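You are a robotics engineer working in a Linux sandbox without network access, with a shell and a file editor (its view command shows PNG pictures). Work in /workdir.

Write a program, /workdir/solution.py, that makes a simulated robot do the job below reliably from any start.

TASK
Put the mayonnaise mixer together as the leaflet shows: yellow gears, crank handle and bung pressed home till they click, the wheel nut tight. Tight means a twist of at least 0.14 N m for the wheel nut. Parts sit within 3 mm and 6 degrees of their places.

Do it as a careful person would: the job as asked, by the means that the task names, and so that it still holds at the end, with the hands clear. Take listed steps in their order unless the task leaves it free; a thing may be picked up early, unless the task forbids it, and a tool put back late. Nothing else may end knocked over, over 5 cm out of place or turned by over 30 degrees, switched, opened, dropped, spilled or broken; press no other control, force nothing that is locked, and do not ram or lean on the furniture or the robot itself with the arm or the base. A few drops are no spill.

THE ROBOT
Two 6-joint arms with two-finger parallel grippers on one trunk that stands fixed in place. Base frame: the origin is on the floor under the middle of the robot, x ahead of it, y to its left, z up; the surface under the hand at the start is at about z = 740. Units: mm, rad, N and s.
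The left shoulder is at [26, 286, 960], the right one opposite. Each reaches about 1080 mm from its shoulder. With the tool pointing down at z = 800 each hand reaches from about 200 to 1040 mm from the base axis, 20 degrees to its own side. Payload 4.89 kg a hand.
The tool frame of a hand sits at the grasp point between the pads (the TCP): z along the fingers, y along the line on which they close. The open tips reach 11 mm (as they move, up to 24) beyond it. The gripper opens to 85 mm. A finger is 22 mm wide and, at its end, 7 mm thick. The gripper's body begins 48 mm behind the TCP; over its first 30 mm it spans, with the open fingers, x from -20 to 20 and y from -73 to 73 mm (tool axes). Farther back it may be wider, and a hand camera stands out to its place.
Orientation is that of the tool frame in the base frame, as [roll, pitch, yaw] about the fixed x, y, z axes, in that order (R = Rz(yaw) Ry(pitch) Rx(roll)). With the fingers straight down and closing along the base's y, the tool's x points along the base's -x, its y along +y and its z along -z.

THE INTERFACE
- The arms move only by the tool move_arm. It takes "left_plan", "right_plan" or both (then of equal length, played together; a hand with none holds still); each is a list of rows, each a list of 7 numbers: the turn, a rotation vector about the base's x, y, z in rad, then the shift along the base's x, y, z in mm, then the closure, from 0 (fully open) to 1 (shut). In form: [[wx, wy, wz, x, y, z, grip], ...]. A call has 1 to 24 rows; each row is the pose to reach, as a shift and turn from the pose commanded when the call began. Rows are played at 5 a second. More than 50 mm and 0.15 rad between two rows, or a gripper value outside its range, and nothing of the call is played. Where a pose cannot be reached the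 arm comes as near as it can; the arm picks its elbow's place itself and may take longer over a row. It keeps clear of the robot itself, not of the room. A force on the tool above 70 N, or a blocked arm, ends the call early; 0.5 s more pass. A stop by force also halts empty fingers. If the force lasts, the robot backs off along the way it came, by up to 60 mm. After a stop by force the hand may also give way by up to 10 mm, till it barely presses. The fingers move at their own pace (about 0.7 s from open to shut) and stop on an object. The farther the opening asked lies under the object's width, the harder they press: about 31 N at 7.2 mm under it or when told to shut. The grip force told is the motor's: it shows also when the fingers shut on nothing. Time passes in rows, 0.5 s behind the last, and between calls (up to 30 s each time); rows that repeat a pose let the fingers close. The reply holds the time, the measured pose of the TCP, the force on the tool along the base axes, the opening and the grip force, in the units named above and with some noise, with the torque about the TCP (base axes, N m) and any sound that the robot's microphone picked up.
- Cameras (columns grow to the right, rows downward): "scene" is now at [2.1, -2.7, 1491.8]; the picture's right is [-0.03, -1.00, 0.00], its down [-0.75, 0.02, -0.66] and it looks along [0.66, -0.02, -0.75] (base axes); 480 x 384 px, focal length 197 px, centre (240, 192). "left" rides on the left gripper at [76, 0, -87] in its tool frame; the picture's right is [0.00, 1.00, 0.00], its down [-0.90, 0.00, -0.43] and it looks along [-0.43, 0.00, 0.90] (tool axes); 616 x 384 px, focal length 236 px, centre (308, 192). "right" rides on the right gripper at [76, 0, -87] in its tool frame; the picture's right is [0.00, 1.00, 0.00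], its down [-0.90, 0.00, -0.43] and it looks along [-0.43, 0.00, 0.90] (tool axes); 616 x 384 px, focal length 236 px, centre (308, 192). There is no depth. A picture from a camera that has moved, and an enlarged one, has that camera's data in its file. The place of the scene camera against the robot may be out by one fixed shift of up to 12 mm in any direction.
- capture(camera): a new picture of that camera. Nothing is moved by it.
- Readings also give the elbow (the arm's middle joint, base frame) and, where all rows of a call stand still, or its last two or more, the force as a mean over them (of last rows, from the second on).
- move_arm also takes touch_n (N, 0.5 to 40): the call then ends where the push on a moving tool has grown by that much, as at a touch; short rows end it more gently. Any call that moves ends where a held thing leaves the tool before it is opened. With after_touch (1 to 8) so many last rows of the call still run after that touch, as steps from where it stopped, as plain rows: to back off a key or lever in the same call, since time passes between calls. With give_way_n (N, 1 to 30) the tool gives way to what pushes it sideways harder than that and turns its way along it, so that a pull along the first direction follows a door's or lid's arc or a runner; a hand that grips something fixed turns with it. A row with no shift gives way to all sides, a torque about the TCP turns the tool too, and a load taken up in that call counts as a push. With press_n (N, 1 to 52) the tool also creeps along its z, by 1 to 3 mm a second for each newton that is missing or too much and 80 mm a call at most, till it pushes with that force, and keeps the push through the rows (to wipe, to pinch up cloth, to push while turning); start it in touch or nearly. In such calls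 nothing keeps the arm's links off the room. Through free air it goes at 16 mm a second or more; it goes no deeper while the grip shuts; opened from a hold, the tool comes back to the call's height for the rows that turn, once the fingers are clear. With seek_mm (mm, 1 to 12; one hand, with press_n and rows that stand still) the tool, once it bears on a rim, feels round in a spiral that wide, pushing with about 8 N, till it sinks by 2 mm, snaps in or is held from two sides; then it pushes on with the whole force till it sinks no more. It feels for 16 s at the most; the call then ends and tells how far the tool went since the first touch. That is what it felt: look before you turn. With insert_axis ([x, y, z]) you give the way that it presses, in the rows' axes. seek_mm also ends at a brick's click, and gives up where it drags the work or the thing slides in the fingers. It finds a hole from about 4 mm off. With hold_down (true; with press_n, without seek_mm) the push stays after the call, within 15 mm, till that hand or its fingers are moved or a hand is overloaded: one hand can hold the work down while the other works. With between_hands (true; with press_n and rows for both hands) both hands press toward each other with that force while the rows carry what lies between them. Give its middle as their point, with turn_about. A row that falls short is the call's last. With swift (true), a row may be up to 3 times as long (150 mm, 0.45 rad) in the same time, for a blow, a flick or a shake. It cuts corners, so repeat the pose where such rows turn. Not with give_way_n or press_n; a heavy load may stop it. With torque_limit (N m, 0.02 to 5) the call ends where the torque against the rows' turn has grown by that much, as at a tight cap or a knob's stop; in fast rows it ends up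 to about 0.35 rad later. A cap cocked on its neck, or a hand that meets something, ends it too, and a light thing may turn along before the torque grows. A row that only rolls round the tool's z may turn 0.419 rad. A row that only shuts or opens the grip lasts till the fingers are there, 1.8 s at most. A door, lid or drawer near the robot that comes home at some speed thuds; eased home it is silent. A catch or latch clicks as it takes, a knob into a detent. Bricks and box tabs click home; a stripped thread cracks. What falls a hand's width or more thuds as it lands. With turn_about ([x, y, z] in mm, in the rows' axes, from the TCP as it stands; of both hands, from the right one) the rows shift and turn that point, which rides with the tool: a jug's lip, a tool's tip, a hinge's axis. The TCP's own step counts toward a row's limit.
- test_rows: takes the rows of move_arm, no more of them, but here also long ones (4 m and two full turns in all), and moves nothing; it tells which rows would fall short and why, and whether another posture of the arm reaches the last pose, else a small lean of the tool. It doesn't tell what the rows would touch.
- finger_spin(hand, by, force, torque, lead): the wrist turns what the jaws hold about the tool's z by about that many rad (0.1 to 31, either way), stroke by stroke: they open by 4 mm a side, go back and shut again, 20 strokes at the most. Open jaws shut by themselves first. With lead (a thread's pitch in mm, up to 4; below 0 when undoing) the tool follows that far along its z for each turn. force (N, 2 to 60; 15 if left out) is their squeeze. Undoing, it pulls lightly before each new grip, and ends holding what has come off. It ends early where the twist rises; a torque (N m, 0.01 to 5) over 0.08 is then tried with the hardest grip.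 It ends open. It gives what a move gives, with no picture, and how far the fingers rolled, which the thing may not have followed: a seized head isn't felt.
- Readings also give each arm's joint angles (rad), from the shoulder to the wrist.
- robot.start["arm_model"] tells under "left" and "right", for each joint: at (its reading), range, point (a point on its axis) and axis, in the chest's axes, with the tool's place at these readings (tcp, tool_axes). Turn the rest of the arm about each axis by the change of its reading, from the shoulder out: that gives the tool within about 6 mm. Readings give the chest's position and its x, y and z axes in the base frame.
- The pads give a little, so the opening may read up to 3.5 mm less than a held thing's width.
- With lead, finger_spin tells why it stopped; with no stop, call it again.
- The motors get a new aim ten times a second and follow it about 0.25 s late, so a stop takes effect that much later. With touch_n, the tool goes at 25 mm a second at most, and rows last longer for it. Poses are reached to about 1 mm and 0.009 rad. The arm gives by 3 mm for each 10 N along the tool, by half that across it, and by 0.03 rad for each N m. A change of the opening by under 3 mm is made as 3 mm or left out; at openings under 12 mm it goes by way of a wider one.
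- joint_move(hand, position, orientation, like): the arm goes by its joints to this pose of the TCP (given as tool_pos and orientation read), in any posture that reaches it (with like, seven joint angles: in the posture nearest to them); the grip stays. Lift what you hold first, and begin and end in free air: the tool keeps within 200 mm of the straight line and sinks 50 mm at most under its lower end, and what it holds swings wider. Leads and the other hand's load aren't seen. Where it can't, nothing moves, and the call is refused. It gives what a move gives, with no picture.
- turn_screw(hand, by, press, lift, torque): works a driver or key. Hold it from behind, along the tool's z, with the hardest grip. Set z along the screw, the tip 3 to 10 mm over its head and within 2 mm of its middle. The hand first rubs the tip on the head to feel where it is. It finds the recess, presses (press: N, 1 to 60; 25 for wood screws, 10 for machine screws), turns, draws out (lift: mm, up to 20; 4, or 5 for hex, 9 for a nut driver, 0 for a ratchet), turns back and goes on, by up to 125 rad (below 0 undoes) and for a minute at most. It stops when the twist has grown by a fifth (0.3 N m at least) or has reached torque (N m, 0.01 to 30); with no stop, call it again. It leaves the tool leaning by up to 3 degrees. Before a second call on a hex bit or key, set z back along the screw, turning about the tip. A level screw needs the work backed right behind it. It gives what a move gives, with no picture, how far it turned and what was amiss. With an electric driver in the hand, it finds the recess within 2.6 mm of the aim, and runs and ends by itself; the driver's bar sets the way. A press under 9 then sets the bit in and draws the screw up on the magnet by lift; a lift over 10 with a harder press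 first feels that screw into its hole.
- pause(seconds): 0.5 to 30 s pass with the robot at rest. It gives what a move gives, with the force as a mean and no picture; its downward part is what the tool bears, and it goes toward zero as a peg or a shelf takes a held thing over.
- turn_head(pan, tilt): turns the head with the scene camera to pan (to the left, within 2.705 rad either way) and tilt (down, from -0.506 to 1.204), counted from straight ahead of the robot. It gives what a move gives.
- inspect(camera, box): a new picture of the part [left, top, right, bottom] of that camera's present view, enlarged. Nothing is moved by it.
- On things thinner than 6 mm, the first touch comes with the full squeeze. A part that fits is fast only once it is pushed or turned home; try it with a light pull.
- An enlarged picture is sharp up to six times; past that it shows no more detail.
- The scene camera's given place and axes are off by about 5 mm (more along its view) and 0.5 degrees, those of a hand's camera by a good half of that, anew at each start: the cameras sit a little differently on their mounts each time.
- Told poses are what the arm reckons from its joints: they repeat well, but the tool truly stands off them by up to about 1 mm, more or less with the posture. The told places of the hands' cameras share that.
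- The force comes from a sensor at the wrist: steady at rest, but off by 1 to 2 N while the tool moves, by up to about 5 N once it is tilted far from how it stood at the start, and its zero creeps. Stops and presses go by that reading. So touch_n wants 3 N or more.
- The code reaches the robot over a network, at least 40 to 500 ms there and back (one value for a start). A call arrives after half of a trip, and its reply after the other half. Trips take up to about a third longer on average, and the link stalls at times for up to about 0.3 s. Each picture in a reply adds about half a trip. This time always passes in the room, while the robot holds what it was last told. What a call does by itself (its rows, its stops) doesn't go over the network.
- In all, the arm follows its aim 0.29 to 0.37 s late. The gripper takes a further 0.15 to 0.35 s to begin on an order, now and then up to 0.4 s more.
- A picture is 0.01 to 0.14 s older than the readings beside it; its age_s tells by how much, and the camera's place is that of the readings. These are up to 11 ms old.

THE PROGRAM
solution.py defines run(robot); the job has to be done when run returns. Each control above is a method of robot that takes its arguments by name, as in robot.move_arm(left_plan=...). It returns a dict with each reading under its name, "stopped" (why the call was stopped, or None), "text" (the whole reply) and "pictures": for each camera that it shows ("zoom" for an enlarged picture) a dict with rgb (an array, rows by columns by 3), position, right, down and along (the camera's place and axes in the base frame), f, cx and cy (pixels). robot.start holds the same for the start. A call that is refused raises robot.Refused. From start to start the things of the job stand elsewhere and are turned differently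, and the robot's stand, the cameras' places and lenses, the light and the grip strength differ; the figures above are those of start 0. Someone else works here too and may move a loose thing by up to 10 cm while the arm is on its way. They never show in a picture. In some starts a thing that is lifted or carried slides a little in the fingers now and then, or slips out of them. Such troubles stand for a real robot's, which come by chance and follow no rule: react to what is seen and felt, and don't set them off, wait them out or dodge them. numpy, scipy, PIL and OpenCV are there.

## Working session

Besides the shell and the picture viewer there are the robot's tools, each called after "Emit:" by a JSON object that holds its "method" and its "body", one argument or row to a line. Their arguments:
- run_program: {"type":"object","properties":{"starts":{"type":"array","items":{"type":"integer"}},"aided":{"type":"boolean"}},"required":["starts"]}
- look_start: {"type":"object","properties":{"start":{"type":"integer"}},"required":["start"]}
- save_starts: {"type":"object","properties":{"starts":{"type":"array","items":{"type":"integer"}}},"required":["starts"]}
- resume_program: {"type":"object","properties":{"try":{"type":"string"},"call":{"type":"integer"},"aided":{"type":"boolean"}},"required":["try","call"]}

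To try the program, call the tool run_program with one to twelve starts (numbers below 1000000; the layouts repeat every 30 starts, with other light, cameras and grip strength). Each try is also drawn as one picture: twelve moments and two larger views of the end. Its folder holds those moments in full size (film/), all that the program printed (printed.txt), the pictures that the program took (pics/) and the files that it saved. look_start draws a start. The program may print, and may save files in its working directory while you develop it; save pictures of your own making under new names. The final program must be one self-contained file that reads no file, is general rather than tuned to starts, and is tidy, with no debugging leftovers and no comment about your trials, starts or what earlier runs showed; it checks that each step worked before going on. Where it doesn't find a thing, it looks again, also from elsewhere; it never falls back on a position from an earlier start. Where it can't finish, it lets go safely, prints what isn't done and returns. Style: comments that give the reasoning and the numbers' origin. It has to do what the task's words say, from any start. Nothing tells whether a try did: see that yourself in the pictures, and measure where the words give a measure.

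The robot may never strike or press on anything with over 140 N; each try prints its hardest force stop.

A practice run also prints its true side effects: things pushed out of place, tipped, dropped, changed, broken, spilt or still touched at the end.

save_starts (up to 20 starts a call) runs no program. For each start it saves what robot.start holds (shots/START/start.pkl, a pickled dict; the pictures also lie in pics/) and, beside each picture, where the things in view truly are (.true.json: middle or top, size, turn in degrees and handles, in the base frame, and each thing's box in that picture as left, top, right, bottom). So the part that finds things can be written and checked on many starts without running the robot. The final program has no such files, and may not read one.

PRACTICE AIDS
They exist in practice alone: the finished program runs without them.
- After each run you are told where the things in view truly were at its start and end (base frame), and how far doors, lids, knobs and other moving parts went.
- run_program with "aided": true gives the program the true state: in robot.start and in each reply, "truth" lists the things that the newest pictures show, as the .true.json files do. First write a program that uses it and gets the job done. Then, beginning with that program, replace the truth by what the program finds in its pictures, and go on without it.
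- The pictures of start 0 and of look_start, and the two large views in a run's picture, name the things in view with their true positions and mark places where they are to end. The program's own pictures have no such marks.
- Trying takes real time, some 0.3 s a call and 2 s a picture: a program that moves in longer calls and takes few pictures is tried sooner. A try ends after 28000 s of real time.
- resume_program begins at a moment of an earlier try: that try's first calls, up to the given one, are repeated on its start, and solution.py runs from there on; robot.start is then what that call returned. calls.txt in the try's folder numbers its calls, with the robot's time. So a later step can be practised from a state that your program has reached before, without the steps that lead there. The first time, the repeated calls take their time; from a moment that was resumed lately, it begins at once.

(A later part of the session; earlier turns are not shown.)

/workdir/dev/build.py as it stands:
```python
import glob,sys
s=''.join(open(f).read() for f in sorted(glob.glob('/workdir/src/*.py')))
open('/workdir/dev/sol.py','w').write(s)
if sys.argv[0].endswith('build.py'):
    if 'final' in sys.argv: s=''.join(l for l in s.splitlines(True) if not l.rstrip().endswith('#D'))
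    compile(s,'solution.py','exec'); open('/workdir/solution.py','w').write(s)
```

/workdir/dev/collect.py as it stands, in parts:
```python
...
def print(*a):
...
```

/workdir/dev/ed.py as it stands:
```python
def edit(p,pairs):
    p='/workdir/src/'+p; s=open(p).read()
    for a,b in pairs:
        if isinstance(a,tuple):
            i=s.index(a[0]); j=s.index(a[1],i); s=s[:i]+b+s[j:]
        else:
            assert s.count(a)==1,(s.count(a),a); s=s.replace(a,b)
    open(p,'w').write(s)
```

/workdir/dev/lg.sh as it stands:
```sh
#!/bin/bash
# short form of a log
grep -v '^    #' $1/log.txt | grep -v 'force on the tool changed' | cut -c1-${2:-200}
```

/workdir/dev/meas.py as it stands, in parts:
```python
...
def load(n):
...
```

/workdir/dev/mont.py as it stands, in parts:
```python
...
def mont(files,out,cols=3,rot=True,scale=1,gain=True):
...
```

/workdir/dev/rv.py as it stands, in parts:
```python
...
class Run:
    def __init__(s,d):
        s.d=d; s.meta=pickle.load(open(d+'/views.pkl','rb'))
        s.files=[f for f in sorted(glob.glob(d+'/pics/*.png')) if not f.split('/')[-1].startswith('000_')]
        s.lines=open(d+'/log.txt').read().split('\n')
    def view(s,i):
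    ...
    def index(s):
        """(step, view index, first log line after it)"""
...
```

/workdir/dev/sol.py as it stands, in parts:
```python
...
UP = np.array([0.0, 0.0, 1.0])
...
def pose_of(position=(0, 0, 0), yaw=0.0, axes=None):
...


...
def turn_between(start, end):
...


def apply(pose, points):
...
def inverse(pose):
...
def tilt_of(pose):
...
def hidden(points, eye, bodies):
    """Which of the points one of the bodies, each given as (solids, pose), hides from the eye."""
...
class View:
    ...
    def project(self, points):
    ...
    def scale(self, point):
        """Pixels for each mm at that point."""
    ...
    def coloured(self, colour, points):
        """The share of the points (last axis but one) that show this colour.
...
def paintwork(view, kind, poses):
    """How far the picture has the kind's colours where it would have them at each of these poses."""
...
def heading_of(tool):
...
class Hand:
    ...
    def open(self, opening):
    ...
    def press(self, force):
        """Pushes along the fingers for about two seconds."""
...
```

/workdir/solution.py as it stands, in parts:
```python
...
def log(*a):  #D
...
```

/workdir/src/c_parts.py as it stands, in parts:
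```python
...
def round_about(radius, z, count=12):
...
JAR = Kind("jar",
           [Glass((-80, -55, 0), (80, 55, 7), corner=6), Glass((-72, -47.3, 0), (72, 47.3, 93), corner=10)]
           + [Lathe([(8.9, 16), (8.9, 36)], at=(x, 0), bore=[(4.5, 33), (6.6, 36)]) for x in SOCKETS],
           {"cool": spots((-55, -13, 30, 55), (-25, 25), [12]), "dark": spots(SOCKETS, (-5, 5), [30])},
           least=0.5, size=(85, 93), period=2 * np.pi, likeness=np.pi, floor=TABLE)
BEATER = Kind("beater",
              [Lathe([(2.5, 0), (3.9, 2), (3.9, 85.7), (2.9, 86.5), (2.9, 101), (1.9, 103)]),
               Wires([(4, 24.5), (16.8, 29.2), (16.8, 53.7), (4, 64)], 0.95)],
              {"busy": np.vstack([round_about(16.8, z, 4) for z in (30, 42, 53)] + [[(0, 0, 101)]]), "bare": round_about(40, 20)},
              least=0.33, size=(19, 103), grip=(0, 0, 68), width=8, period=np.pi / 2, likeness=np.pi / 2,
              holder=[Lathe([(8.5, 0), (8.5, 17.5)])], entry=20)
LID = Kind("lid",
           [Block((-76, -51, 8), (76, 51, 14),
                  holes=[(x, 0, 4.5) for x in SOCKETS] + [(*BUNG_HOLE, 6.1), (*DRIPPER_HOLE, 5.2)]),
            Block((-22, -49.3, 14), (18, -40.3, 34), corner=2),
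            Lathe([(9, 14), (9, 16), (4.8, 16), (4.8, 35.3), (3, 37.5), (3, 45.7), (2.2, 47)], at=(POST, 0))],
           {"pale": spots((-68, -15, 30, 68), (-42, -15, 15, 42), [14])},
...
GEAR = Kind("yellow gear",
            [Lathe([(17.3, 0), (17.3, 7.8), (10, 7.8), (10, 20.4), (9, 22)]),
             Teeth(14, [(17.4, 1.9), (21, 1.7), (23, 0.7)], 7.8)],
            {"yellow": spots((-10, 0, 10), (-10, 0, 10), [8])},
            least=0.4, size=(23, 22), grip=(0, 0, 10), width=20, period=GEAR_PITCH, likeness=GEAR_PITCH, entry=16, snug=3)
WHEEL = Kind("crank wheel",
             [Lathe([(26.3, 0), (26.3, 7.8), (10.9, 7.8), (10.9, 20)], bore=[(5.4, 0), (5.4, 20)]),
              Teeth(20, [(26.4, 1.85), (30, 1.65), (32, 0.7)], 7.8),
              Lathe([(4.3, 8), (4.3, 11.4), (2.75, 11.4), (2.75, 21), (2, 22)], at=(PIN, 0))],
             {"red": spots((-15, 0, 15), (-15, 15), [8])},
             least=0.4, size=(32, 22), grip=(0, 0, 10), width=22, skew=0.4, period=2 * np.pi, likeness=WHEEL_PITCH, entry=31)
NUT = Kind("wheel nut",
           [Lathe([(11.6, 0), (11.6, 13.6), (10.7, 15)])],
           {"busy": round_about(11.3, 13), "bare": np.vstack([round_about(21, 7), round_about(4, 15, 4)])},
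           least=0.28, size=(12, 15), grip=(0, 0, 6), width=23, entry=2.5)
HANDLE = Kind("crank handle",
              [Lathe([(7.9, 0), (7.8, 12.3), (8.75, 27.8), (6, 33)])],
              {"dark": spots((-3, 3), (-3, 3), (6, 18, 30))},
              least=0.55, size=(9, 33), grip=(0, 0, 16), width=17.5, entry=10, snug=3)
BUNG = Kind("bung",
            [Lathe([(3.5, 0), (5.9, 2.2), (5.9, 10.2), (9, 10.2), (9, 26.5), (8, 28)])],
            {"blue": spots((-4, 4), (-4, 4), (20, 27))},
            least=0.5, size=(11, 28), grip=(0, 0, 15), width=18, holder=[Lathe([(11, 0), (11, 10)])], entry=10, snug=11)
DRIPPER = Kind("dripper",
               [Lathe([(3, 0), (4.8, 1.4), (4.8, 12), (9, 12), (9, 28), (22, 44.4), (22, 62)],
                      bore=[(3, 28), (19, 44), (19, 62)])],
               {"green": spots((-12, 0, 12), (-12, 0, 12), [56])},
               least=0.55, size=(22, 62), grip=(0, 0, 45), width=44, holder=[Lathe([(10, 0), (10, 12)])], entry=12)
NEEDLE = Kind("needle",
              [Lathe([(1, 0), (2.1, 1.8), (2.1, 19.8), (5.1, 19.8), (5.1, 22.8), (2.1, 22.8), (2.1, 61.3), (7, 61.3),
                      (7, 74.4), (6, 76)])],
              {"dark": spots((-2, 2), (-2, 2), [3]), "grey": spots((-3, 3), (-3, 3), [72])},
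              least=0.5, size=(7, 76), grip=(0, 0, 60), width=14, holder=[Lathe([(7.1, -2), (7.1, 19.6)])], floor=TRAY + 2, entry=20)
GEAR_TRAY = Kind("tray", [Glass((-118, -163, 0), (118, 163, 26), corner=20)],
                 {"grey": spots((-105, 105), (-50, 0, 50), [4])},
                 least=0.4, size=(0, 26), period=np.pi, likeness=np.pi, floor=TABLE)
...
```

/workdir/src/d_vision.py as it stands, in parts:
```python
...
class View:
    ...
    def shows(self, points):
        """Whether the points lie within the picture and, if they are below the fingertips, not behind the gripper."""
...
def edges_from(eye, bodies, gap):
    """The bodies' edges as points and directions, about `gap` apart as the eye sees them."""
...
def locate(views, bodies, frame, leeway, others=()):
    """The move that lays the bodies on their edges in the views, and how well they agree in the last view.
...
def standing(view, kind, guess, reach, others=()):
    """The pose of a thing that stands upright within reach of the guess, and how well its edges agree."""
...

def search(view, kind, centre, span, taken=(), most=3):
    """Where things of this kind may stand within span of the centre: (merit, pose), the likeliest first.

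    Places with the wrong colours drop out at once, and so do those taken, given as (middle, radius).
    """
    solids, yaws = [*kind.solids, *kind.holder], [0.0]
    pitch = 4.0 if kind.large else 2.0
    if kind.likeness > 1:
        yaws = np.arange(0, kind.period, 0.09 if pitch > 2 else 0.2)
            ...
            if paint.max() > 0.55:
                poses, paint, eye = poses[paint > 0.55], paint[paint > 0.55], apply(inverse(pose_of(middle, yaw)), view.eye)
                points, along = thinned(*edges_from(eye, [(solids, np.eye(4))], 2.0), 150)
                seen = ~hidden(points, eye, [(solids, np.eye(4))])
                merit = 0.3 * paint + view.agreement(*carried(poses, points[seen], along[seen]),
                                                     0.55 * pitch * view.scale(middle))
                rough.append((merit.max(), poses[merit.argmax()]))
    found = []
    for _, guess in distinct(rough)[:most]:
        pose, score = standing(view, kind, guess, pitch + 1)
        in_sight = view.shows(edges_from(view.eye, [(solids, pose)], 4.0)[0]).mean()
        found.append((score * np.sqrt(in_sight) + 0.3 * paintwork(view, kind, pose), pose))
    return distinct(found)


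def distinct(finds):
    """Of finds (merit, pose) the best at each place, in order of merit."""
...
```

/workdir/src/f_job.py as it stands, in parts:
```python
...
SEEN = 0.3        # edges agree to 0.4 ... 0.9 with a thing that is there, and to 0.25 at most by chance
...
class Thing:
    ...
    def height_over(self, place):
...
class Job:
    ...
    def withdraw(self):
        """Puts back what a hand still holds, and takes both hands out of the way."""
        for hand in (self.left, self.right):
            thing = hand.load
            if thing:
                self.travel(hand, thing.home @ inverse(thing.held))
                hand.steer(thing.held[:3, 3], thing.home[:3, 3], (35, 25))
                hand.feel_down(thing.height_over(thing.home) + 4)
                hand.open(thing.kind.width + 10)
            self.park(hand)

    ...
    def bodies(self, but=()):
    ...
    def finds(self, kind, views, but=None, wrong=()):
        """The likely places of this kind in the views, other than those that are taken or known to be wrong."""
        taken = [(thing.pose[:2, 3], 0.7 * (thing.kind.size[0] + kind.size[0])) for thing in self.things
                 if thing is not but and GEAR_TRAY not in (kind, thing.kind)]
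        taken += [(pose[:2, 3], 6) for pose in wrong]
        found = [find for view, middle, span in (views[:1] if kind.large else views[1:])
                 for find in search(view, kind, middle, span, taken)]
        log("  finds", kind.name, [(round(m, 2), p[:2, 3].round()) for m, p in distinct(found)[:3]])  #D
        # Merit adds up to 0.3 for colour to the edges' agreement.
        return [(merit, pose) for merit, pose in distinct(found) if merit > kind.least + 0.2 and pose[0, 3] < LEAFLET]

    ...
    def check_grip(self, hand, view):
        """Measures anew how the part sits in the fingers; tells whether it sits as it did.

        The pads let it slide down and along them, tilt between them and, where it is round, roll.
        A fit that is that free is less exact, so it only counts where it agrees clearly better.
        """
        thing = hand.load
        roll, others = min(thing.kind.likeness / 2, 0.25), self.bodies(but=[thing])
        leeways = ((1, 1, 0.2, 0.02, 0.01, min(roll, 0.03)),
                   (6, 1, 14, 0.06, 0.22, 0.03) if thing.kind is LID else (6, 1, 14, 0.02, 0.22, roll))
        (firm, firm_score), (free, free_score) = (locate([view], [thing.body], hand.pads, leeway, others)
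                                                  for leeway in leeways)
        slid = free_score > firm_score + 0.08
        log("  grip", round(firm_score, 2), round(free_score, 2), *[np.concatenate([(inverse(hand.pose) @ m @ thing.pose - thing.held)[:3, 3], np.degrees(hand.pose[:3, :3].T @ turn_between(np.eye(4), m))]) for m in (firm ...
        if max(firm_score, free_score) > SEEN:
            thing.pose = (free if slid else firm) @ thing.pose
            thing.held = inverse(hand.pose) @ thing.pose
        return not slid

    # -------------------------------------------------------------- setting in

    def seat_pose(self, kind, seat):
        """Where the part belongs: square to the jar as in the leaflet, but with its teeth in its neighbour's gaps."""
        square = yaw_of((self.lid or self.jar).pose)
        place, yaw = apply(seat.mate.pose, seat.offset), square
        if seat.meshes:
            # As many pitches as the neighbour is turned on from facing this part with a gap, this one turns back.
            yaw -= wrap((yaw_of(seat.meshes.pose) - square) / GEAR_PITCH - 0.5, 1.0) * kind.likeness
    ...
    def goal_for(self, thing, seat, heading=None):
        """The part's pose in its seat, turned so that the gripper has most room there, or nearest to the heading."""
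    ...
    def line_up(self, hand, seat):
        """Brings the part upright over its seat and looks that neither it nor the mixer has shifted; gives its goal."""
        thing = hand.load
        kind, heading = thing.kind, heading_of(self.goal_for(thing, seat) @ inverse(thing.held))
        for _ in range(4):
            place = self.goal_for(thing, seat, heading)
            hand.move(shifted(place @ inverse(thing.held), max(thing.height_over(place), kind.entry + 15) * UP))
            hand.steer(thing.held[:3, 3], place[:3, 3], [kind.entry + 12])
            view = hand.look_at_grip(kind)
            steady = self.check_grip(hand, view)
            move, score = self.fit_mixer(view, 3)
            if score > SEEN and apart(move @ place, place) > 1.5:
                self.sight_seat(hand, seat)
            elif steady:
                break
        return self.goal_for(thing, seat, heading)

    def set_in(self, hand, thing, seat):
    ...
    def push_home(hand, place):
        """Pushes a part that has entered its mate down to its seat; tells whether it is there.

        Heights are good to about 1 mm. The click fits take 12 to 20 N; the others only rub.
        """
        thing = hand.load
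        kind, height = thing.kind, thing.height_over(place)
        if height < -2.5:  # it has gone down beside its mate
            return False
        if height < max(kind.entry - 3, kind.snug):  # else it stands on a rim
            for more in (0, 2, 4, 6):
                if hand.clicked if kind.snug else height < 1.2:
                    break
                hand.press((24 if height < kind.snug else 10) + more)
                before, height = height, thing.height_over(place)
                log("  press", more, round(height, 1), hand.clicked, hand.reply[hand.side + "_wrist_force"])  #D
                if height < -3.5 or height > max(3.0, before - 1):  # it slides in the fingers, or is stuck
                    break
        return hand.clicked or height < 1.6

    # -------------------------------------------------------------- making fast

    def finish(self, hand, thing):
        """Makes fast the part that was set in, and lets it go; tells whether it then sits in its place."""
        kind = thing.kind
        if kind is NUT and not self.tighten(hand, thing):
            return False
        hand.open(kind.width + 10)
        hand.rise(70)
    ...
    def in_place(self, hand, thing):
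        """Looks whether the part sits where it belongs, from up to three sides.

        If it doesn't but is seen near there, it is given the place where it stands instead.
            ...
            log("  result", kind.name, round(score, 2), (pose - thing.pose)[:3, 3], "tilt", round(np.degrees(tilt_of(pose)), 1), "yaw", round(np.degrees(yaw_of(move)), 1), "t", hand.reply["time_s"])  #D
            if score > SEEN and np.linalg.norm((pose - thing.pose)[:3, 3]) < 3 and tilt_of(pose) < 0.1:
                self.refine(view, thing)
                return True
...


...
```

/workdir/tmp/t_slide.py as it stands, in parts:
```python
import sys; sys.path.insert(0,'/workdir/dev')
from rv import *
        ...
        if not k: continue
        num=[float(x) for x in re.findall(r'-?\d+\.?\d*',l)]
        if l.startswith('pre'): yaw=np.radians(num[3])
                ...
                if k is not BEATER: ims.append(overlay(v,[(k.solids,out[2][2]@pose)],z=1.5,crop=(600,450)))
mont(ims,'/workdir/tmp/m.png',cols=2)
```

```bash
cd /workdir; mkdir -p keep; python dev/build.py final; cp solution.py keep/sol_014_final.py; python dev/build.py
cat > dev/ev.sh <<'E'
#!/bin/bash
for d in /workdir/runs/$1_start*; do grep -v '^    #' $d/log.txt | awk -v d=${d##*start} '/^[A-Z]/{step=$0} /MISS|SLID|NOCLICK|NOTINPLACE|NOTTIGHT|SLIPPED|BUMPED|WIDTH|    ! /{ if ($0 !~ /heard: snap|twist at the wrist/) print d, step ":" $0} /^  (pre|confirm) /{ for(i=2;i<=NF;i++) if ($i ~ /^-?[0-9]/) {if ($i<0.33) print d, step ":" $0; break} }' | cut -c1-190; done
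E
chmod +x dev/ev.sh; dev/ev.sh 014; python dev/stats.py 014
```

```text
31 FIRST BEATER:  grip 0.5 0.73 [ 0.5   0.36 -0.    0.03  0.19 -0.5 ] [ 1.01  0.64  3.25 -0.09 -0.65 -0.07] SLID
31 FIRST BEATER:  MISS
31 SECOND GEAR:  grip 0.41 0.63 [-0.15 -0.22 -0.   -0.04 -0.01 -0.15] [-0.14 -0.27  0.05  0.04  0.03 -5.48] SLID
31 BUNG:  grip 0.14 0.71 [ 0.2  -0.06  0.01 -0.01 -0.02  0.  ] [ 0.85 -0.07  3.27  0.06  0.14  0.  ] SLID
35 SECOND BEATER:  grip 0.39 0.56 [ 0.2  -0.12 -0.    0.11  0.07 -0.19] [ 0.65 -0.16  3.35  0.28  0.18 -1.73] SLID
35 LID:  MISS
35 LID:  MISS
35 LID:  MISS
35 LID:  grip 0.62 0.7 [-0.01 -0.17 -0.08  0.11  0.11 -0.1 ] [-0.63 -1.25  1.91  0.92 -0.18 -0.81] SLID
36 BUNG:  MISS
37 LID:  grip 0.55 0.72 [ 0.18 -0.71  0.07 -0.07  0.02 -0.1 ] [ 1.12 -0.8   0.25  0.13 -0.1  -0.07] SLID
37 WHEEL NUT:  confirm wheel nut 0.05 [-6.7  -4.99 -0.  ] -0.0 
37 WHEEL NUT:  confirm wheel nut 0.27 [-7.28 -7.48  0.  ] 0.0 
38 WHEEL NUT:  MISS
39 LID:  grip 0.75 0.95 [-0.12 -0.87  1.36  1.73 -0.07  0.2 ] [-0.25  0.51  5.04 -0.04  1.45 -0.14] SLID
39 FIRST GEAR:  pre 0.04 [-1.5   0.23] 8.2 heading -0.0 off [0.96 0.3  0.26]
39 FIRST GEAR:  confirm yellow gear 0.0 [ 1.11 -1.69  0.  ] 7.2 
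CALIB 
     misfit 0.18..0.25
JAR 
     confirm 0.58..0.70
BEATER 0.2 -0.2 -0.2 -0.1 0.1 0.1 2.2>2.0>1.9>1.8>1.7 2.0>1.9>1.8>1.6>1.5 0.1 -0.3 -0.4 0.0 0.1 0.1 0.0 0.2 -0.5 0.1 -0.1 -0.1 -0.4 0.1 0.1 0.5 0.0
     confirm 0.40..0.56 | pre 0.55..0.69 | gripped 0.45..0.70 | mixer_sight 0.49..0.71 | grip 0.56..0.74 | gripgain -0.01..0.23 | mixer_line 0.48..0.67 | mixer_res 0.45..0.64 | result 0.56..0.75 | res_dz -0.25..2.42 | res_tilt 0.10..0.60
LID 4.0>-0.2 -0.4 0.1 -0.0 4.1>2.3>2.1>2.0>-0.6 3.6>-0.3 4.0>-0.4 6.5>5.8 6.5>3.5>3.5 7.1>3.4>3.2 4.3>-0.0 0.1 4.0>1.8>1.7>-0.7 1.0 3.5>-0.0
     confirm 0.77..0.91 | pre 0.69..0.94 | gripped 0.68..0.96 | mixer_sight 0.40..0.52 | grip 0.64..0.96 | gripgain -0.01..0.20 | mixer_line -0.01..0.44 | mixer_res 0.33..0.68 | result 0.76..0.89 | res_dz -0.42..0.31 | res_tilt 0.00..0.40
GEAR 0.8>-1.0 0.8>-0.7 0.5>-2.4 0.8>-2.0 1.3>-0.3 1.1>-0.4 0.8>-1.8 0.6>-1.4 0.8>-1.5 0.7>-2.3 0.5>-2.3 0.5>-2.2 1.1>-0.4 0.9>-0.5 0.9>-1.2 0.7>-1.7 0.9>-1.8 0.4>-2.1 1.2>-0.5 0.9>-0.7 1.1>-0.2 1.2>-0.2 0.7>-0.7 0.8>-0.6
     confirm 0.00..0.76 | pre 0.04..0.68 | gripped 0.63..0.72 | mixer_sight 0.64..0.78 | grip 0.54..0.69 | gripgain 0.00..0.22 | mixer_line 0.55..0.85 | mixer_res 0.63..0.93 | result 0.62..0.70 | res_dz -0.40..0.73 | res_tilt 0.30..1.00
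CRANK WHEEL 0.6 -0.0 0.6 0.6 0.4 0.2 0.2 21.4>1.5>0.4 0.3 0.4 1.0 0.4
     confirm 0.70..0.74 | pre 0.64..0.70 | gripped 0.63..0.68 | mixer_sight 0.61..0.74 | grip 0.57..0.67 | gripgain -0.01..0.03 | mixer_line 0.53..0.73 | mixer_res 0.59..0.74 | result 0.60..0.69 | res_dz -0.10..0.75 | res_tilt 0.10..0.70
WHEEL NUT 0.1 0.1 0.0 0.1 -0.3 -0.3 -0.1 -0.0 -0.3 0.1 2.4 0.5 0.2
     confirm 0.05..0.53 | pre 0.60..0.78 | gripped 0.56..0.77 | mixer_sight 0.62..0.71 | grip 0.68..0.79 | gripgain -0.01..0.01 | mixer_line 0.65..0.78 | mixer_res 0.58..0.66 | result 0.62..0.73 | res_dz -1.33..1.88 | res_tilt 0.20..1.70
CRANK HANDLE 0.1>-1.7 0.3>-5.2 0.4>-1.7 -0.0>-4.3 0.3>-3.4 0.3>-4.7 0.4>-1.9 0.7>-3.4 -0.1>-6.5 -0.0>-1.7 0.4>-1.6 0.3>-1.9
     confirm 0.79..0.86 | pre 0.80..0.85 | gripped 0.61..0.73 | mixer_sight 0.51..0.69 | grip 0.64..0.74 | gripgain -0.01..0.02 | mixer_line 0.55..0.73 | mixer_res 0.46..0.69 | result 0.58..0.73 | res_dz -0.88..1.24 | res_tilt 0.10..1.00
BUNG 4.3>-0.8 4.0>-1.9 8.5>-1.0 9.2>-0.4 4.3>-1.1 8.8>-1.0 4.2>-0.8 3.6>-1.4 8.6>6.2>6.1 4.4>-1.6 4.4>-1.1 4.2>-1.1 8.4>-0.7
     confirm 0.85..0.89 | pre 0.86..0.89 | gripped 0.71..0.77 | mixer_sight 0.63..0.77 | grip 0.68..0.79 | gripgain -0.03..0.57 | mixer_line 0.59..0.79 | mixer_res 0.53..0.74 | result 0.81..0.92 | res_dz -0.77..0.63 | res_tilt 0.30..0.70
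DRIPPER -0.7 -0.5 -0.6 -0.7 -0.4 -0.6 -0.3 -0.4 -0.5 -0.3 -0.3 -0.5
     confirm 0.84..0.91 | pre 0.85..0.88 | gripped 0.81..0.88 | mixer_sight 0.64..0.80 | grip 0.81..0.86 | gripgain -0.01..0.04 | mixer_line 0.62..0.82 | mixer_res 0.59..0.76 | result 0.88..0.94 | res_dz -1.17..-0.32 | res_tilt 0.10..0.50
NEEDLE -0.1 -0.0 0.2 -0.0 -0.0 -0.1 -0.1 0.2 -0.1 -0.1 0.2 0.0
     confirm 0.62..0.78 | pre 0.71..0.80 | gripped 0.62..0.70 | mixer_sight 0.68..0.81 | grip 0.70..0.75 | gripgain -0.01..0.03 | mixer_line 0.67..0.82 | mixer_res 0.64..0.78 | result 0.79..0.85 | res_dz 0.56..2.35 | res_tilt 0.20..0.50
```

```bash
cd /workdir && dev/lg.sh runs/014_start35 170 | sed -n '/^LID/,/calib/p' | grep -v refine; dev/lg.sh runs/014_start36 170 | sed -n '/^BUNG/,/DRIPPER/p'; grep -A22 '^WHEEL NUT' runs/014_start37/log.txt | cut -c1-170;  dev/lg.sh runs/014_start31 170 | sed -n '/^FIRST BEATER/,/SECOND/p'| grep -v refine
```

```text
LID
  confirm lid 0.82 [-0.35  0.02 -0.  ] -89.4 [0.29 0.76]
  pre 0.74 [-0.19 -0.13] -89.3 heading 1.58 off [ 0.1  -0.2   0.41]
  gripped 0.69 8.1 [  2.18 -44.09  41.02] 31.1
  mixer 0.5 [0.39 0.08] 0.31
  grip 0.69 0.72 [ 0.38  0.65  0.66 -0.82 -0.02  0.5 ] [-0.35 -0.09  2.22 -0.04 -0.46 -0.11] 
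  mixer 0.21 [ 0.44 -0.19] 0.08
  aim [0, 0] miss [-0.46  0.62] tilt 0.88 heading 1.1
  touch lid 6.5 [-1.2, -1.3, 0.2]
  press 0 5.8 False [-5.7, 0.7, 8.3]
  MISS
  mixer 0.5 [ 0.2  -0.24] 0.11
  grip 0.68 0.71 [ 0.02 -0.01 -0.2   0.26  0.16  0.14] [-0.84 -0.98  1.49  1.07 -0.44 -0.54] 
  mixer 0.18 [ 2.57 -1.39] -0.45
  aim [0, 0] miss [ 0.16 -0.96] tilt 0.29 heading 1.11
  touch lid 6.5 [-0.1, -0.9, -0.2]
  press 0 3.5 False [-7.5, 2.1, 9.6]
  press 2 3.5 False [-7.9, 2.0, 9.9]
  MISS
  grip 0.65 0.7 [ 0.18  0.02 -0.07  0.09  0.15  0.07] [ 0.68 -0.12  0.43  0.34  0.92  0.34] 
  mixer 0.18 [ 2.44 -1.25] -0.53
  aim [1.2, 0] miss [-0.63 -0.5 ] tilt 0.49 heading 1.11
  touch lid 7.1 [-1.1, -0.4, 0.3]
  press 0 3.4 False [-6.7, 4.7, 8.8]
  press 2 3.2 False [-6.7, 4.4, 10.5]
  MISS
  grip 0.62 0.7 [-0.01 -0.17 -0.08  0.11  0.11 -0.1 ] [-0.63 -1.25  1.91  0.92 -0.18 -0.81] SLID
  mixer 0.43 [ 3.34 -1.71] 0.51
  mixer 0.49 [ 0.54 -0.29] 0.28
  grip 0.7 0.7 [-0.04  0.28  0.11 -0.15 -0.01  0.05] [-0.    0.33 -0.05 -0.28 -0.01  0.12] 
  mixer 0.44 [ 0.28 -0.14] -0.14
  aim [-1.2, 0] miss [0.08 0.32] tilt 0.23 heading 1.11
  touch lid 4.3 [-1.4, -1.2, 0.3]
  press 0 -0.0 False [-3.3, 0.8, 8.3]
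  mixer 0.53 [-0.17  0.2 ] -0.28
  result lid 0.8 [ 0.23  0.25 -0.  ] tilt 0.1 yaw 0.1 t 252.4
calib right [-2.5   0.87  0.69] [ 5.17 -1.3  -0.04] [-0.18  0.16] 0.21
BUNG
  confirm bung 0.89 [ 0.73  0.82 -0.  ] -0.0 
  pre 0.89 [ 0.65 -0.15] -0.0 heading -0.53 off [-1.21 -0.1   0.33]
  gripped 0.77 17.1 [-0.26  0.33 37.69] 31.0
  mixer 0.73 [ 0.6  -0.06] 0.13
  refine lid 0.76 [0.17 0.23] -0.0
  grip 0.68 0.68 [-0.1  -0.01 -0.01 -0.04  0.04  0.  ] [ 0.43 -0.08 -0.65  0.01  0.26  0.  ] 
  mixer 0.71 [-0.35 -0.46] 0.28
  aim [0, 0] miss [ 0.24 -0.43] tilt 0.45 heading -2.64
  touch bung 8.6 [0.4, 0.3, 0.2]
  press 0 6.2 False [-5.0, -6.1, 23.8]
  press 2 6.1 False [-3.3, -6.0, 25.3]
  MISS
  mixer 0.72 [-0.46 -0.09] -0.05
  refine lid 0.81 [-0.11 -0.14] -0.1
  grip 0.68 0.71 [ 0.22  0.25  0.   -0.12 -0.05 -0.  ] [ 0.5   0.22 -0.77 -0.01 -0.97 -0.  ] 
  mixer 0.65 [-0.13 -0.08] 0.1
  aim [0, 0] miss [ 0.31 -0.21] tilt 0.21 heading 1.94
  touch bung 4.4 [-0.3, 0.0, -0.9]
    ! right  ['heard: snap'] [681.8   7.8 866.1] 17.5 t 685.2
  press 0 -1.6 True [-5.5, -3.8, 22.9]
  mixer 0.63 [-0.05 -0.01] -0.1
  result bung 0.88 [0.53 0.22 0.54] tilt 0.6 yaw -0.0 t 690.5
  refine bung 0.88 [0.63 0.51] -0.0
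DRIPPER
WHEEL NUT
    #64
  confirm wheel nut 0.05 [-6.7  -4.99 -0.  ] -0.0 
    #65
    #66
    #67
    #68
    #69
    #70
    #71
  finds wheel nut [(0.58, array([ 731., -287.])), (0.57, array([ 601., -301.])), (0.43, array([ 863., -184.]))]
    #72
  confirm wheel nut 0.27 [-7.28 -7.48  0.  ] 0.0 
    #73
    #74
    #75
    #76
    #77
    #78
    #79
  finds wheel nut [(0.56, array([ 601., -302.])), (0.54, array([ 731., -282.])), (0.36, array([835., -95.]))]
    #80
  confirm wheel nut 0.43 [-1.31  0.11 -0.  ] -0.0 
FIRST BEATER
  confirm beater 0.56 [ 0.5   0.64 -0.  ] 80.7 
  pre 0.69 [-0.04 -0.21] 81.9 heading -0.33 off [ 0.02 -0.63 -0.1 ]
  gripped 0.7 8.1 [-0.37 -0.71 91.99] 28.5
  mixer 0.68 [-0.39 -0.09] 0.01
  grip 0.5 0.73 [ 0.5   0.36 -0.    0.03  0.19 -0.5 ] [ 1.01  0.64  3.25 -0.09 -0.65 -0.07] SLID
  mixer 0.57 [ 0.23 -0.02] -0.51
  grip 0.71 0.74 [ 0.18  0.15  0.   -0.18  0.04  0.01] [-0.09  0.11  0.87 -0.17  0.3   0.07] 
  mixer 0.55 [0.12 0.01] -0.54
  aim [0, 0] miss [0.95 0.4 ] tilt 0.21 heading 0.34
  touch beater 2.2 [0.1, 0.2, 0.8]
  press 0 2.0 False [-1.4, 0.8, 9.7]
  press 2 1.9 False [-0.3, 1.1, 12.4]
  press 4 1.8 False [-0.4, 0.1, 12.4]
  press 6 1.7 False [-0.5, 1.1, 14.6]
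  MISS
  mixer 0.66 [-0.06 -0.08] -0.06
  grip 0.69 0.69 [ 0.05 -0.04 -0.02  0.03  0.2  -0.03] [ 0.29 -0.01  0.06  0.    0.54  0.03] 
  mixer 0.57 [0.23 0.  ] -0.35
  aim [0, 0] miss [0.13 0.3 ] tilt 0.1 heading 0.33
  touch beater 2.0 [-0.3, 0.1, 0.5]
  press 0 1.9 False [-1.5, 0.8, 9.7]
  press 2 1.8 False [-0.8, 1.1, 10.8]
  press 4 1.6 False [-1.3, 1.5, 12.7]
  press 6 1.5 False [-0.4, 1.8, 14.5]
  mixer 0.55 [-0.08  0.08] 0.0
  result beater 0.74 [-0.04  0.12  1.16] tilt 0.1 yaw -0.1 t 147.6
SECOND BEATER
```

```bash
cd /workdir && python - <<'E'
import sys; sys.path.insert(0,'dev')
from ed import edit
edit('d_vision.py',[
("def search(view, kind, centre, span, taken=(), most=3):","def search(view, kind, centre, span, taken=(), others=()):"),
("""    for _, guess in distinct(rough)[:most]:
        pose, score = standing(view, kind, guess, pitch + 1)
        in_sight = view.shows(edges_from(view.eye, [(solids, pose)], 4.0)[0]).mean()
""","""    for _, guess in distinct(rough)[:4]:
        pose, score = standing(view, kind, guess, pitch + 1, others)
        points = edges_from(view.eye, [(solids, pose)], 4.0)[0]
        in_sight = np.mean(view.shows(points) & ~hidden(points, view.eye, others))
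"""),
])
edit('f_job.py',[
("search(view, kind, middle, span, taken)]","search(view, kind, middle, span, taken, self.bodies(but=[but]))]"),
(("        The pads let it slide down and along them","        log(\"  grip\""),'''        The pads let it slide down and along them, tilt between them and, where it is round, roll.
        For a small part a fit that is that free is less exact, so it only counts where it agrees clearly better.
        """
        thing = hand.load
        roll, others = 0.03 if thing.kind.large else min(thing.kind.likeness / 2, 0.25), self.bodies(but=[thing])
        (firm, firm_score), (free, free_score) = (
            locate([view], [thing.body], hand.pads, leeway, others)
            for leeway in ((1, 1, 0.2, 0.02, 0.01, min(roll, 0.03)), (6, 1, 14, 0.02, 0.22, roll)))
        slid = free_score > firm_score + (-0.02 if thing.kind.large else 0.08)
'''),
(("        if max(firm_score, free_score) > SEEN:","    # -------------------------------------------------------------- setting in"),'''        if max(firm_score, free_score) < SEEN:
            return False
        before, thing.pose = thing.pose, (free if slid else firm) @ thing.pose
        thing.held = inverse(hand.pose) @ thing.pose
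        return not slid or (np.linalg.norm((thing.pose - before)[:3, 3]) < 1.5
                            and np.linalg.norm(turn_between(before, thing.pose)) < 0.01)

'''),
('"SLID" * slid)','"SLID" * (free_score > firm_score + 0.08))'),
("""        thing = hand.load
        kind, heading = thing.kind, heading_of(self.goal_for(thing, seat) @ inverse(thing.held))
        for _ in range(4):
            place = self.goal_for(thing, seat, heading)
""","""        thing, kind = hand.load, hand.load.kind
        for _ in range(4):
            place = self.goal_for(thing, seat, heading_of(hand.pose))
"""),
("        return self.goal_for(thing, seat, heading)\n","        return self.goal_for(thing, seat, heading_of(hand.pose))\n"),
(("        Heights are good to about 1 mm.","    # -------------------------------------------------------------- making fast"),'''        The click fits take 12 to 20 N; the others only rub. Heights are good to 1 mm, after a slide to
        3 mm. Only the lid, the nut and the click fits can catch that near their seats.
        """
        thing = hand.load
        kind, height = thing.kind, thing.height_over(place)
        if height < -2.5:  # it has gone down beside its mate
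            return False
        if height < max(kind.entry - 3, kind.snug):  # else it stands on a rim
            for more in (0, 3, 6, 9):
                if hand.clicked if kind.snug else height < 1.2:
                    break
                hand.press((24 if height < kind.snug else 10) + more)
                before, height = height, thing.height_over(place)
                log("  press", more, round(height, 1), hand.clicked, hand.reply[hand.side + "_wrist_force"])  #D
                if height < -3.5 or height > max(3.0, before - 1):  # it slides in the fingers, or is stuck
                    break
        return hand.clicked or height < (1.6 if kind.snug or kind in (LID, NUT) else 4.5)

'''),
("""            if score > SEEN and np.linalg.norm((pose - thing.pose)[:3, 3]) < 3 and tilt_of(pose) < 0.1:
""","""            # One view tells the height to 2.5 mm; the touch has told it better, so this looks for gross faults.
            if score > SEEN and np.linalg.norm((pose - thing.pose)[:3, 3]) < 4.5 and tilt_of(pose) < 0.1:
"""),
])
edit('c_parts.py',[("least=0.28, size=(12, 15)","least=0.31, size=(12, 15)")])
E
cat > tmp/t_nut.py <<'E'
import sys; sys.path.insert(0,'/workdir/dev')
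from rv import *
KN={k.name:k for k in (JAR,BEATER,LID,GEAR,WHEEL,NUT,HANDLE,BUNG,DRIPPER,NEEDLE,GEAR_TRAY)}
for d in sorted(glob.glob('/workdir/runs/014_start*')):
    r=Run(d); idx=r.index()
    last=[i for s,i,l in idx if l.startswith('finds yellow')][0]
    things=[Thing(KN[n],p,s) for n,p,s in r.meta[last+1]['things']]
    centre=np.array([660,-290.]); mids=[centre+s for s in itertools.product((-130,0,130),(-100,100))]
    views=[(None,centre,220)]+[(r.view(last-5+k),m,130) for k,m in enumerate(mids)]
    job=Job.__new__(Job); job.things=[t for t in things if t.kind not in (NUT,GEAR_TRAY)]
    sol.log=lambda *a: print(d[-2:],*a)
    job.finds(NUT,views)
    print('     ',[l for l in r.lines if 'finds wheel nut' in l][0])
E
python tmp/t_nut.py
```

```text
11   finds wheel nut [(0.52, array([ 719., -409.])), (0.51, array([ 720., -474.])), (0.48, array([ 823., -387.]))]
        finds wheel nut [(0.52, array([ 719., -409.])), (0.46, array([ 853., -202.])), (0.42, array([ 572., -477.]))]
12   finds wheel nut [(0.59, array([ 686., -310.])), (0.46, array([ 539., -381.])), (0.36, array([ 795., -345.]))]
        finds wheel nut [(0.59, array([ 686., -310.])), (0.49, array([ 842., -299.])), (0.46, array([ 539., -381.]))]
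30   finds wheel nut [(0.58, array([ 648., -360.])), (0.42, array([ 517., -453.])), (0.37, array([ 763., -371.]))]
        finds wheel nut [(0.58, array([ 648., -360.])), (0.44, array([ 787., -332.])), (0.42, array([ 517., -453.]))]
31   finds wheel nut [(0.61, array([ 695., -363.])), (0.39, array([ 809., -384.])), (0.31, array([ 808., -317.]))]
        finds wheel nut [(0.61, array([ 695., -363.])), (0.46, array([ 850., -346.])), (0.39, array([ 809., -384.]))]
32   finds wheel nut [(0.74, array([ 636., -303.])), (0.47, array([ 874., -184.])), (0.45, array([ 777., -279.]))]
        finds wheel nut [(0.74, array([ 636., -303.])), (0.53, array([ 778., -280.])), (0.47, array([ 874., -184.]))]
33   finds wheel nut [(0.55, array([ 642., -352.])), (0.38, array([ 498., -423.])), (0.36, array([ 788., -341.]))]
        finds wheel nut [(0.55, array([ 642., -352.])), (0.45, array([ 786., -343.])), (0.38, array([ 498., -423.]))]
34   finds wheel nut [(0.53, array([ 641., -376.])), (0.46, array([ 861., -224.])), (0.41, array([ 498., -449.]))]
        finds wheel nut [(0.53, array([ 641., -376.])), (0.46, array([ 861., -224.])), (0.45, array([ 785., -366.]))]
35   finds wheel nut [(0.6, array([ 706., -371.])), (0.45, array([ 556., -437.])), (0.38, array([730., -70.]))]
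        finds wheel nut [(0.6, array([ 706., -371.])), (0.45, array([ 556., -437.])), (0.41, array([ 861., -370.]))]
36   finds wheel nut [(0.61, array([ 649., -304.])), (0.49, array([ 579., -361.])), (0.39, array([ 677., -259.]))]
        finds wheel nut [(0.61, array([ 649., -304.])), (0.49, array([ 579., -361.])), (0.41, array([ 790., -298.]))]
37   finds wheel nut [(0.55, array([ 599., -297.])), (0.51, array([ 737., -283.])), (0.42, array([ 868., -183.]))]
        finds wheel nut [(0.62, array([ 737., -286.])), (0.55, array([ 599., -297.])), (0.42, array([ 868., -183.]))]
38   finds wheel nut [(0.61, array([ 592., -201.])), (0.42, array([ 727., -169.])), (0.38, array([ 715., -138.]))]
        finds wheel nut [(0.61, array([ 592., -201.])), (0.54, array([ 728., -170.])), (0.4, array([ 715., -138.]))]
39   finds wheel nut [(0.61, array([ 618., -311.])), (0.39, array([ 760., -302.])), (0.37, array([ 762., -398.]))]
        finds wheel nut [(0.61, array([ 618., -311.])), (0.49, array([ 759., -301.])), (0.37, array([ 762., -398.]))]
```

```bash
cd /workdir && cat > tmp/t_nut2.py <<'E'
import sys; sys.path.insert(0,'/workdir/dev')
from rv import *
ims=[]
for st in (11,34,37,32):
    r=Run(f'/workdir/runs/014_start{st}'); idx=r.index()
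    last=[i for s,i,l in idx if l.startswith('finds yellow')][0]
    pre=[i for s,i,l in idx if s=='WHEEL NUT' and l.startswith('pre')][-1]
    pose=[p for n,p,s in r.meta[pre+1]['things'] if n=='wheel nut'][0]
    vs=[r.view(last-5+k) for k in range(6)]
    v=min(vs,key=lambda v:np.linalg.norm(v.project(pose[:3,3])-[308,192]))
    for w,z in ((v,4),(r.view(pre-1),2)):
        c=w.project(pose[:3,3]+7*UP); h=int(150/z)
        a=w.rgb*min(3,235/np.percentile(w.rgb,99)); a=cv2.getRectSubPix(a.clip(0,255).astype('uint8'),(2*h,2*h),tuple(map(float,c)))
        ims.append(cv2.resize(a,(300,300),interpolation=cv2.INTER_CUBIC)); print(st,w.scale(pose[:3,3]),standing(w,NUT,pose,2)[1],paintwork(w,NUT,pose))
mont(ims,'/workdir/tmp/m.png',cols=4)
E
python tmp/t_nut2.py
```

```text
11 2.0491873949467774 0.2797070037389811 0.625
11 4.593272816047905 0.460617950749945 0.9166666666666666
34 2.187381452168379 0.2961504373986346 0.8125
34 4.654291087278954 0.4145985153746074 0.9166666666666666
37 2.2583354272126783 0.23641614622875337 0.6875
37 4.613160184088881 0.45192258517732214 1.0
32 2.1910087231878443 0.41547608482628356 0.8125
32 4.636426158570806 0.538254706778176 0.9375
```

View /workdir/tmp/m.png

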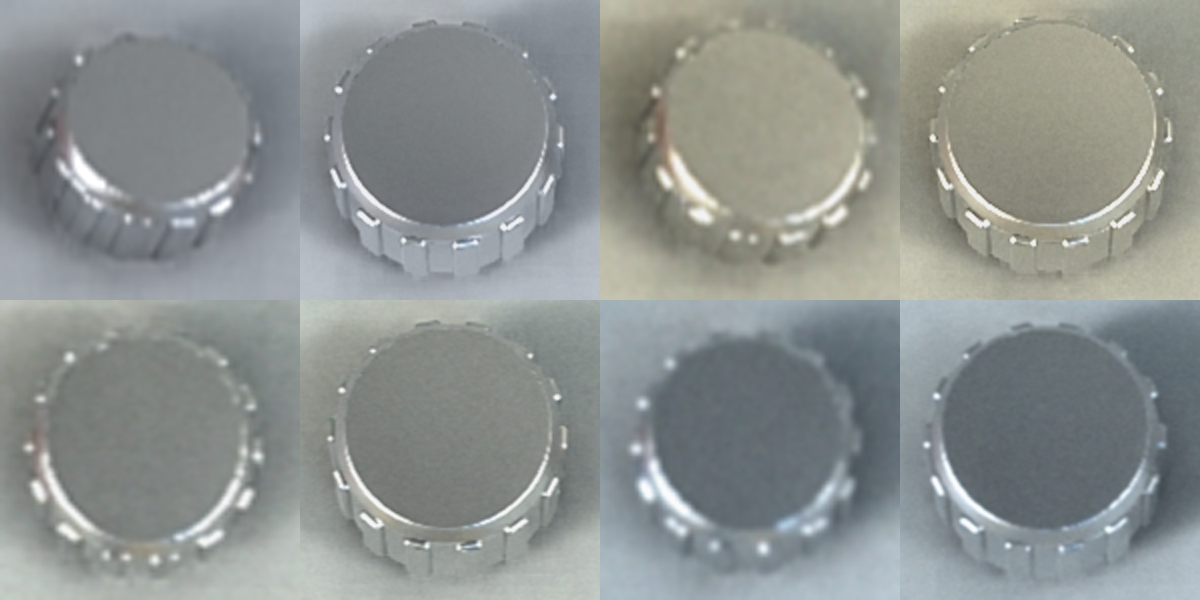

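```bash
cd /workdir && cat > tmp/nutset.py <<'E'
import sys; sys.path.insert(0,'/workdir/dev')
from rv import *
out=[]
for d in sorted(glob.glob('/workdir/runs/01[234]_start*')):
    if not os.path.exists(d+'/views.pkl'): continue
    r=Run(d); idx=r.index()
    last=[i for s,i,l in idx if l.startswith('finds yellow')][0]
    g=[(i,l) for s,i,l in idx if s=='WHEEL NUT' and l.startswith('pre')]
    if len(g)!=1: continue
    i=g[0][0]; T=r.meta[i]['tool']; off=[float(x) for x in re.findall(r'-?\d+\.?\d*',g[0][1].split('off')[1])]
    pose=pose_of([*apply(T,off)[:2],744])
    vs=[r.view(last-5+k) for k in range(6)]
    k=int(np.argmin([np.linalg.norm((v.project(pose[:3,3])-[308,192])/[308,192],np.inf) for v in vs]))
    out.append((d,last-5+k,i-1,i,pose))
pickle.dump(out,open('/workdir/tmp/nutset.pkl','wb'))
for d,s,h,p,pose in out:
    r=Run(d); v=r.view(s); ps,sc=standing(v,NUT,pose,2)
    pts=lambda P:apply(ps,P)
    print(d[-11:],round(sc,2),'busy',*[round(v.coloured('busy',pts(round_about(rr,z))),2) for rr,z in((11.3,13),(11.6,12))],'bare out',*[round(v.coloured('bare',pts(round_about(rr,z))),2) for rr,z in ((21,7),(24,7))],'in',v.coloured('bare',pts(round_about(4,15,4))),'hover',round(standing(r.view(h),NUT,pose,2)[1],2))
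E
python tmp/nutset.py
```

```text
/012_start1 0.32 busy 1.0 1.0 bare out 0.58 1.0 in 1.0 hover 0.37
/012_start2 0.36 busy 1.0 1.0 bare out 0.67 1.0 in 1.0 hover 0.48
/012_start3 0.32 busy 1.0 1.0 bare out 0.67 0.75 in 1.0 hover 0.49
/013_start1 0.3 busy 0.83 0.83 bare out 0.67 0.92 in 1.0 hover 0.44
013_start10 0.37 busy 1.0 1.0 bare out 0.75 0.92 in 1.0 hover 0.43
013_start13 0.41 busy 1.0 1.0 bare out 0.67 0.75 in 1.0 hover 0.54
013_start14 0.45 busy 1.0 1.0 bare out 0.58 0.42 in 1.0 hover 0.54
/013_start4 0.4 busy 0.92 0.92 bare out 0.67 0.92 in 1.0 hover 0.47
/013_start5 0.51 busy 1.0 1.0 bare out 0.67 0.83 in 1.0 hover 0.45
/013_start6 0.42 busy 1.0 1.0 bare out 0.75 1.0 in 1.0 hover 0.49
/013_start7 0.52 busy 1.0 1.0 bare out 0.75 0.58 in 1.0 hover 0.6
/013_start8 0.39 busy 1.0 1.0 bare out 0.75 0.75 in 1.0 hover 0.56
/013_start9 0.33 busy 1.0 1.0 bare out 0.75 0.92 in 1.0 hover 0.43
014_start11 0.28 busy 0.92 0.92 bare out 0.58 0.83 in 1.0 hover 0.46
014_start12 0.36 busy 0.83 0.83 bare out 0.83 1.0 in 1.0 hover 0.45
014_start30 0.34 busy 0.92 0.92 bare out 0.75 0.83 in 1.0 hover 0.48
014_start31 0.35 busy 1.0 1.0 bare out 0.75 0.83 in 1.0 hover 0.46
014_start32 0.42 busy 1.0 1.0 bare out 0.75 0.75 in 1.0 hover 0.54
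014_start33 0.38 busy 1.0 1.0 bare out 0.75 1.0 in 1.0 hover 0.39
014_start34 0.3 busy 1.0 1.0 bare out 0.67 0.92 in 1.0 hover 0.42
014_start35 0.33 busy 0.92 0.92 bare out 0.75 0.92 in 1.0 hover 0.45
014_start36 0.36 busy 1.0 1.0 bare out 0.75 1.0 in 1.0 hover 0.44
014_start37 0.24 busy 1.0 1.0 bare out 0.58 0.5 in 1.0 hover 0.45
014_start38 0.38 busy 1.0 1.0 bare out 0.67 0.83 in 1.0 hover 0.41
014_start39 0.34 busy 1.0 1.0 bare out 0.75 0.92 in 1.0 hover 0.51
```

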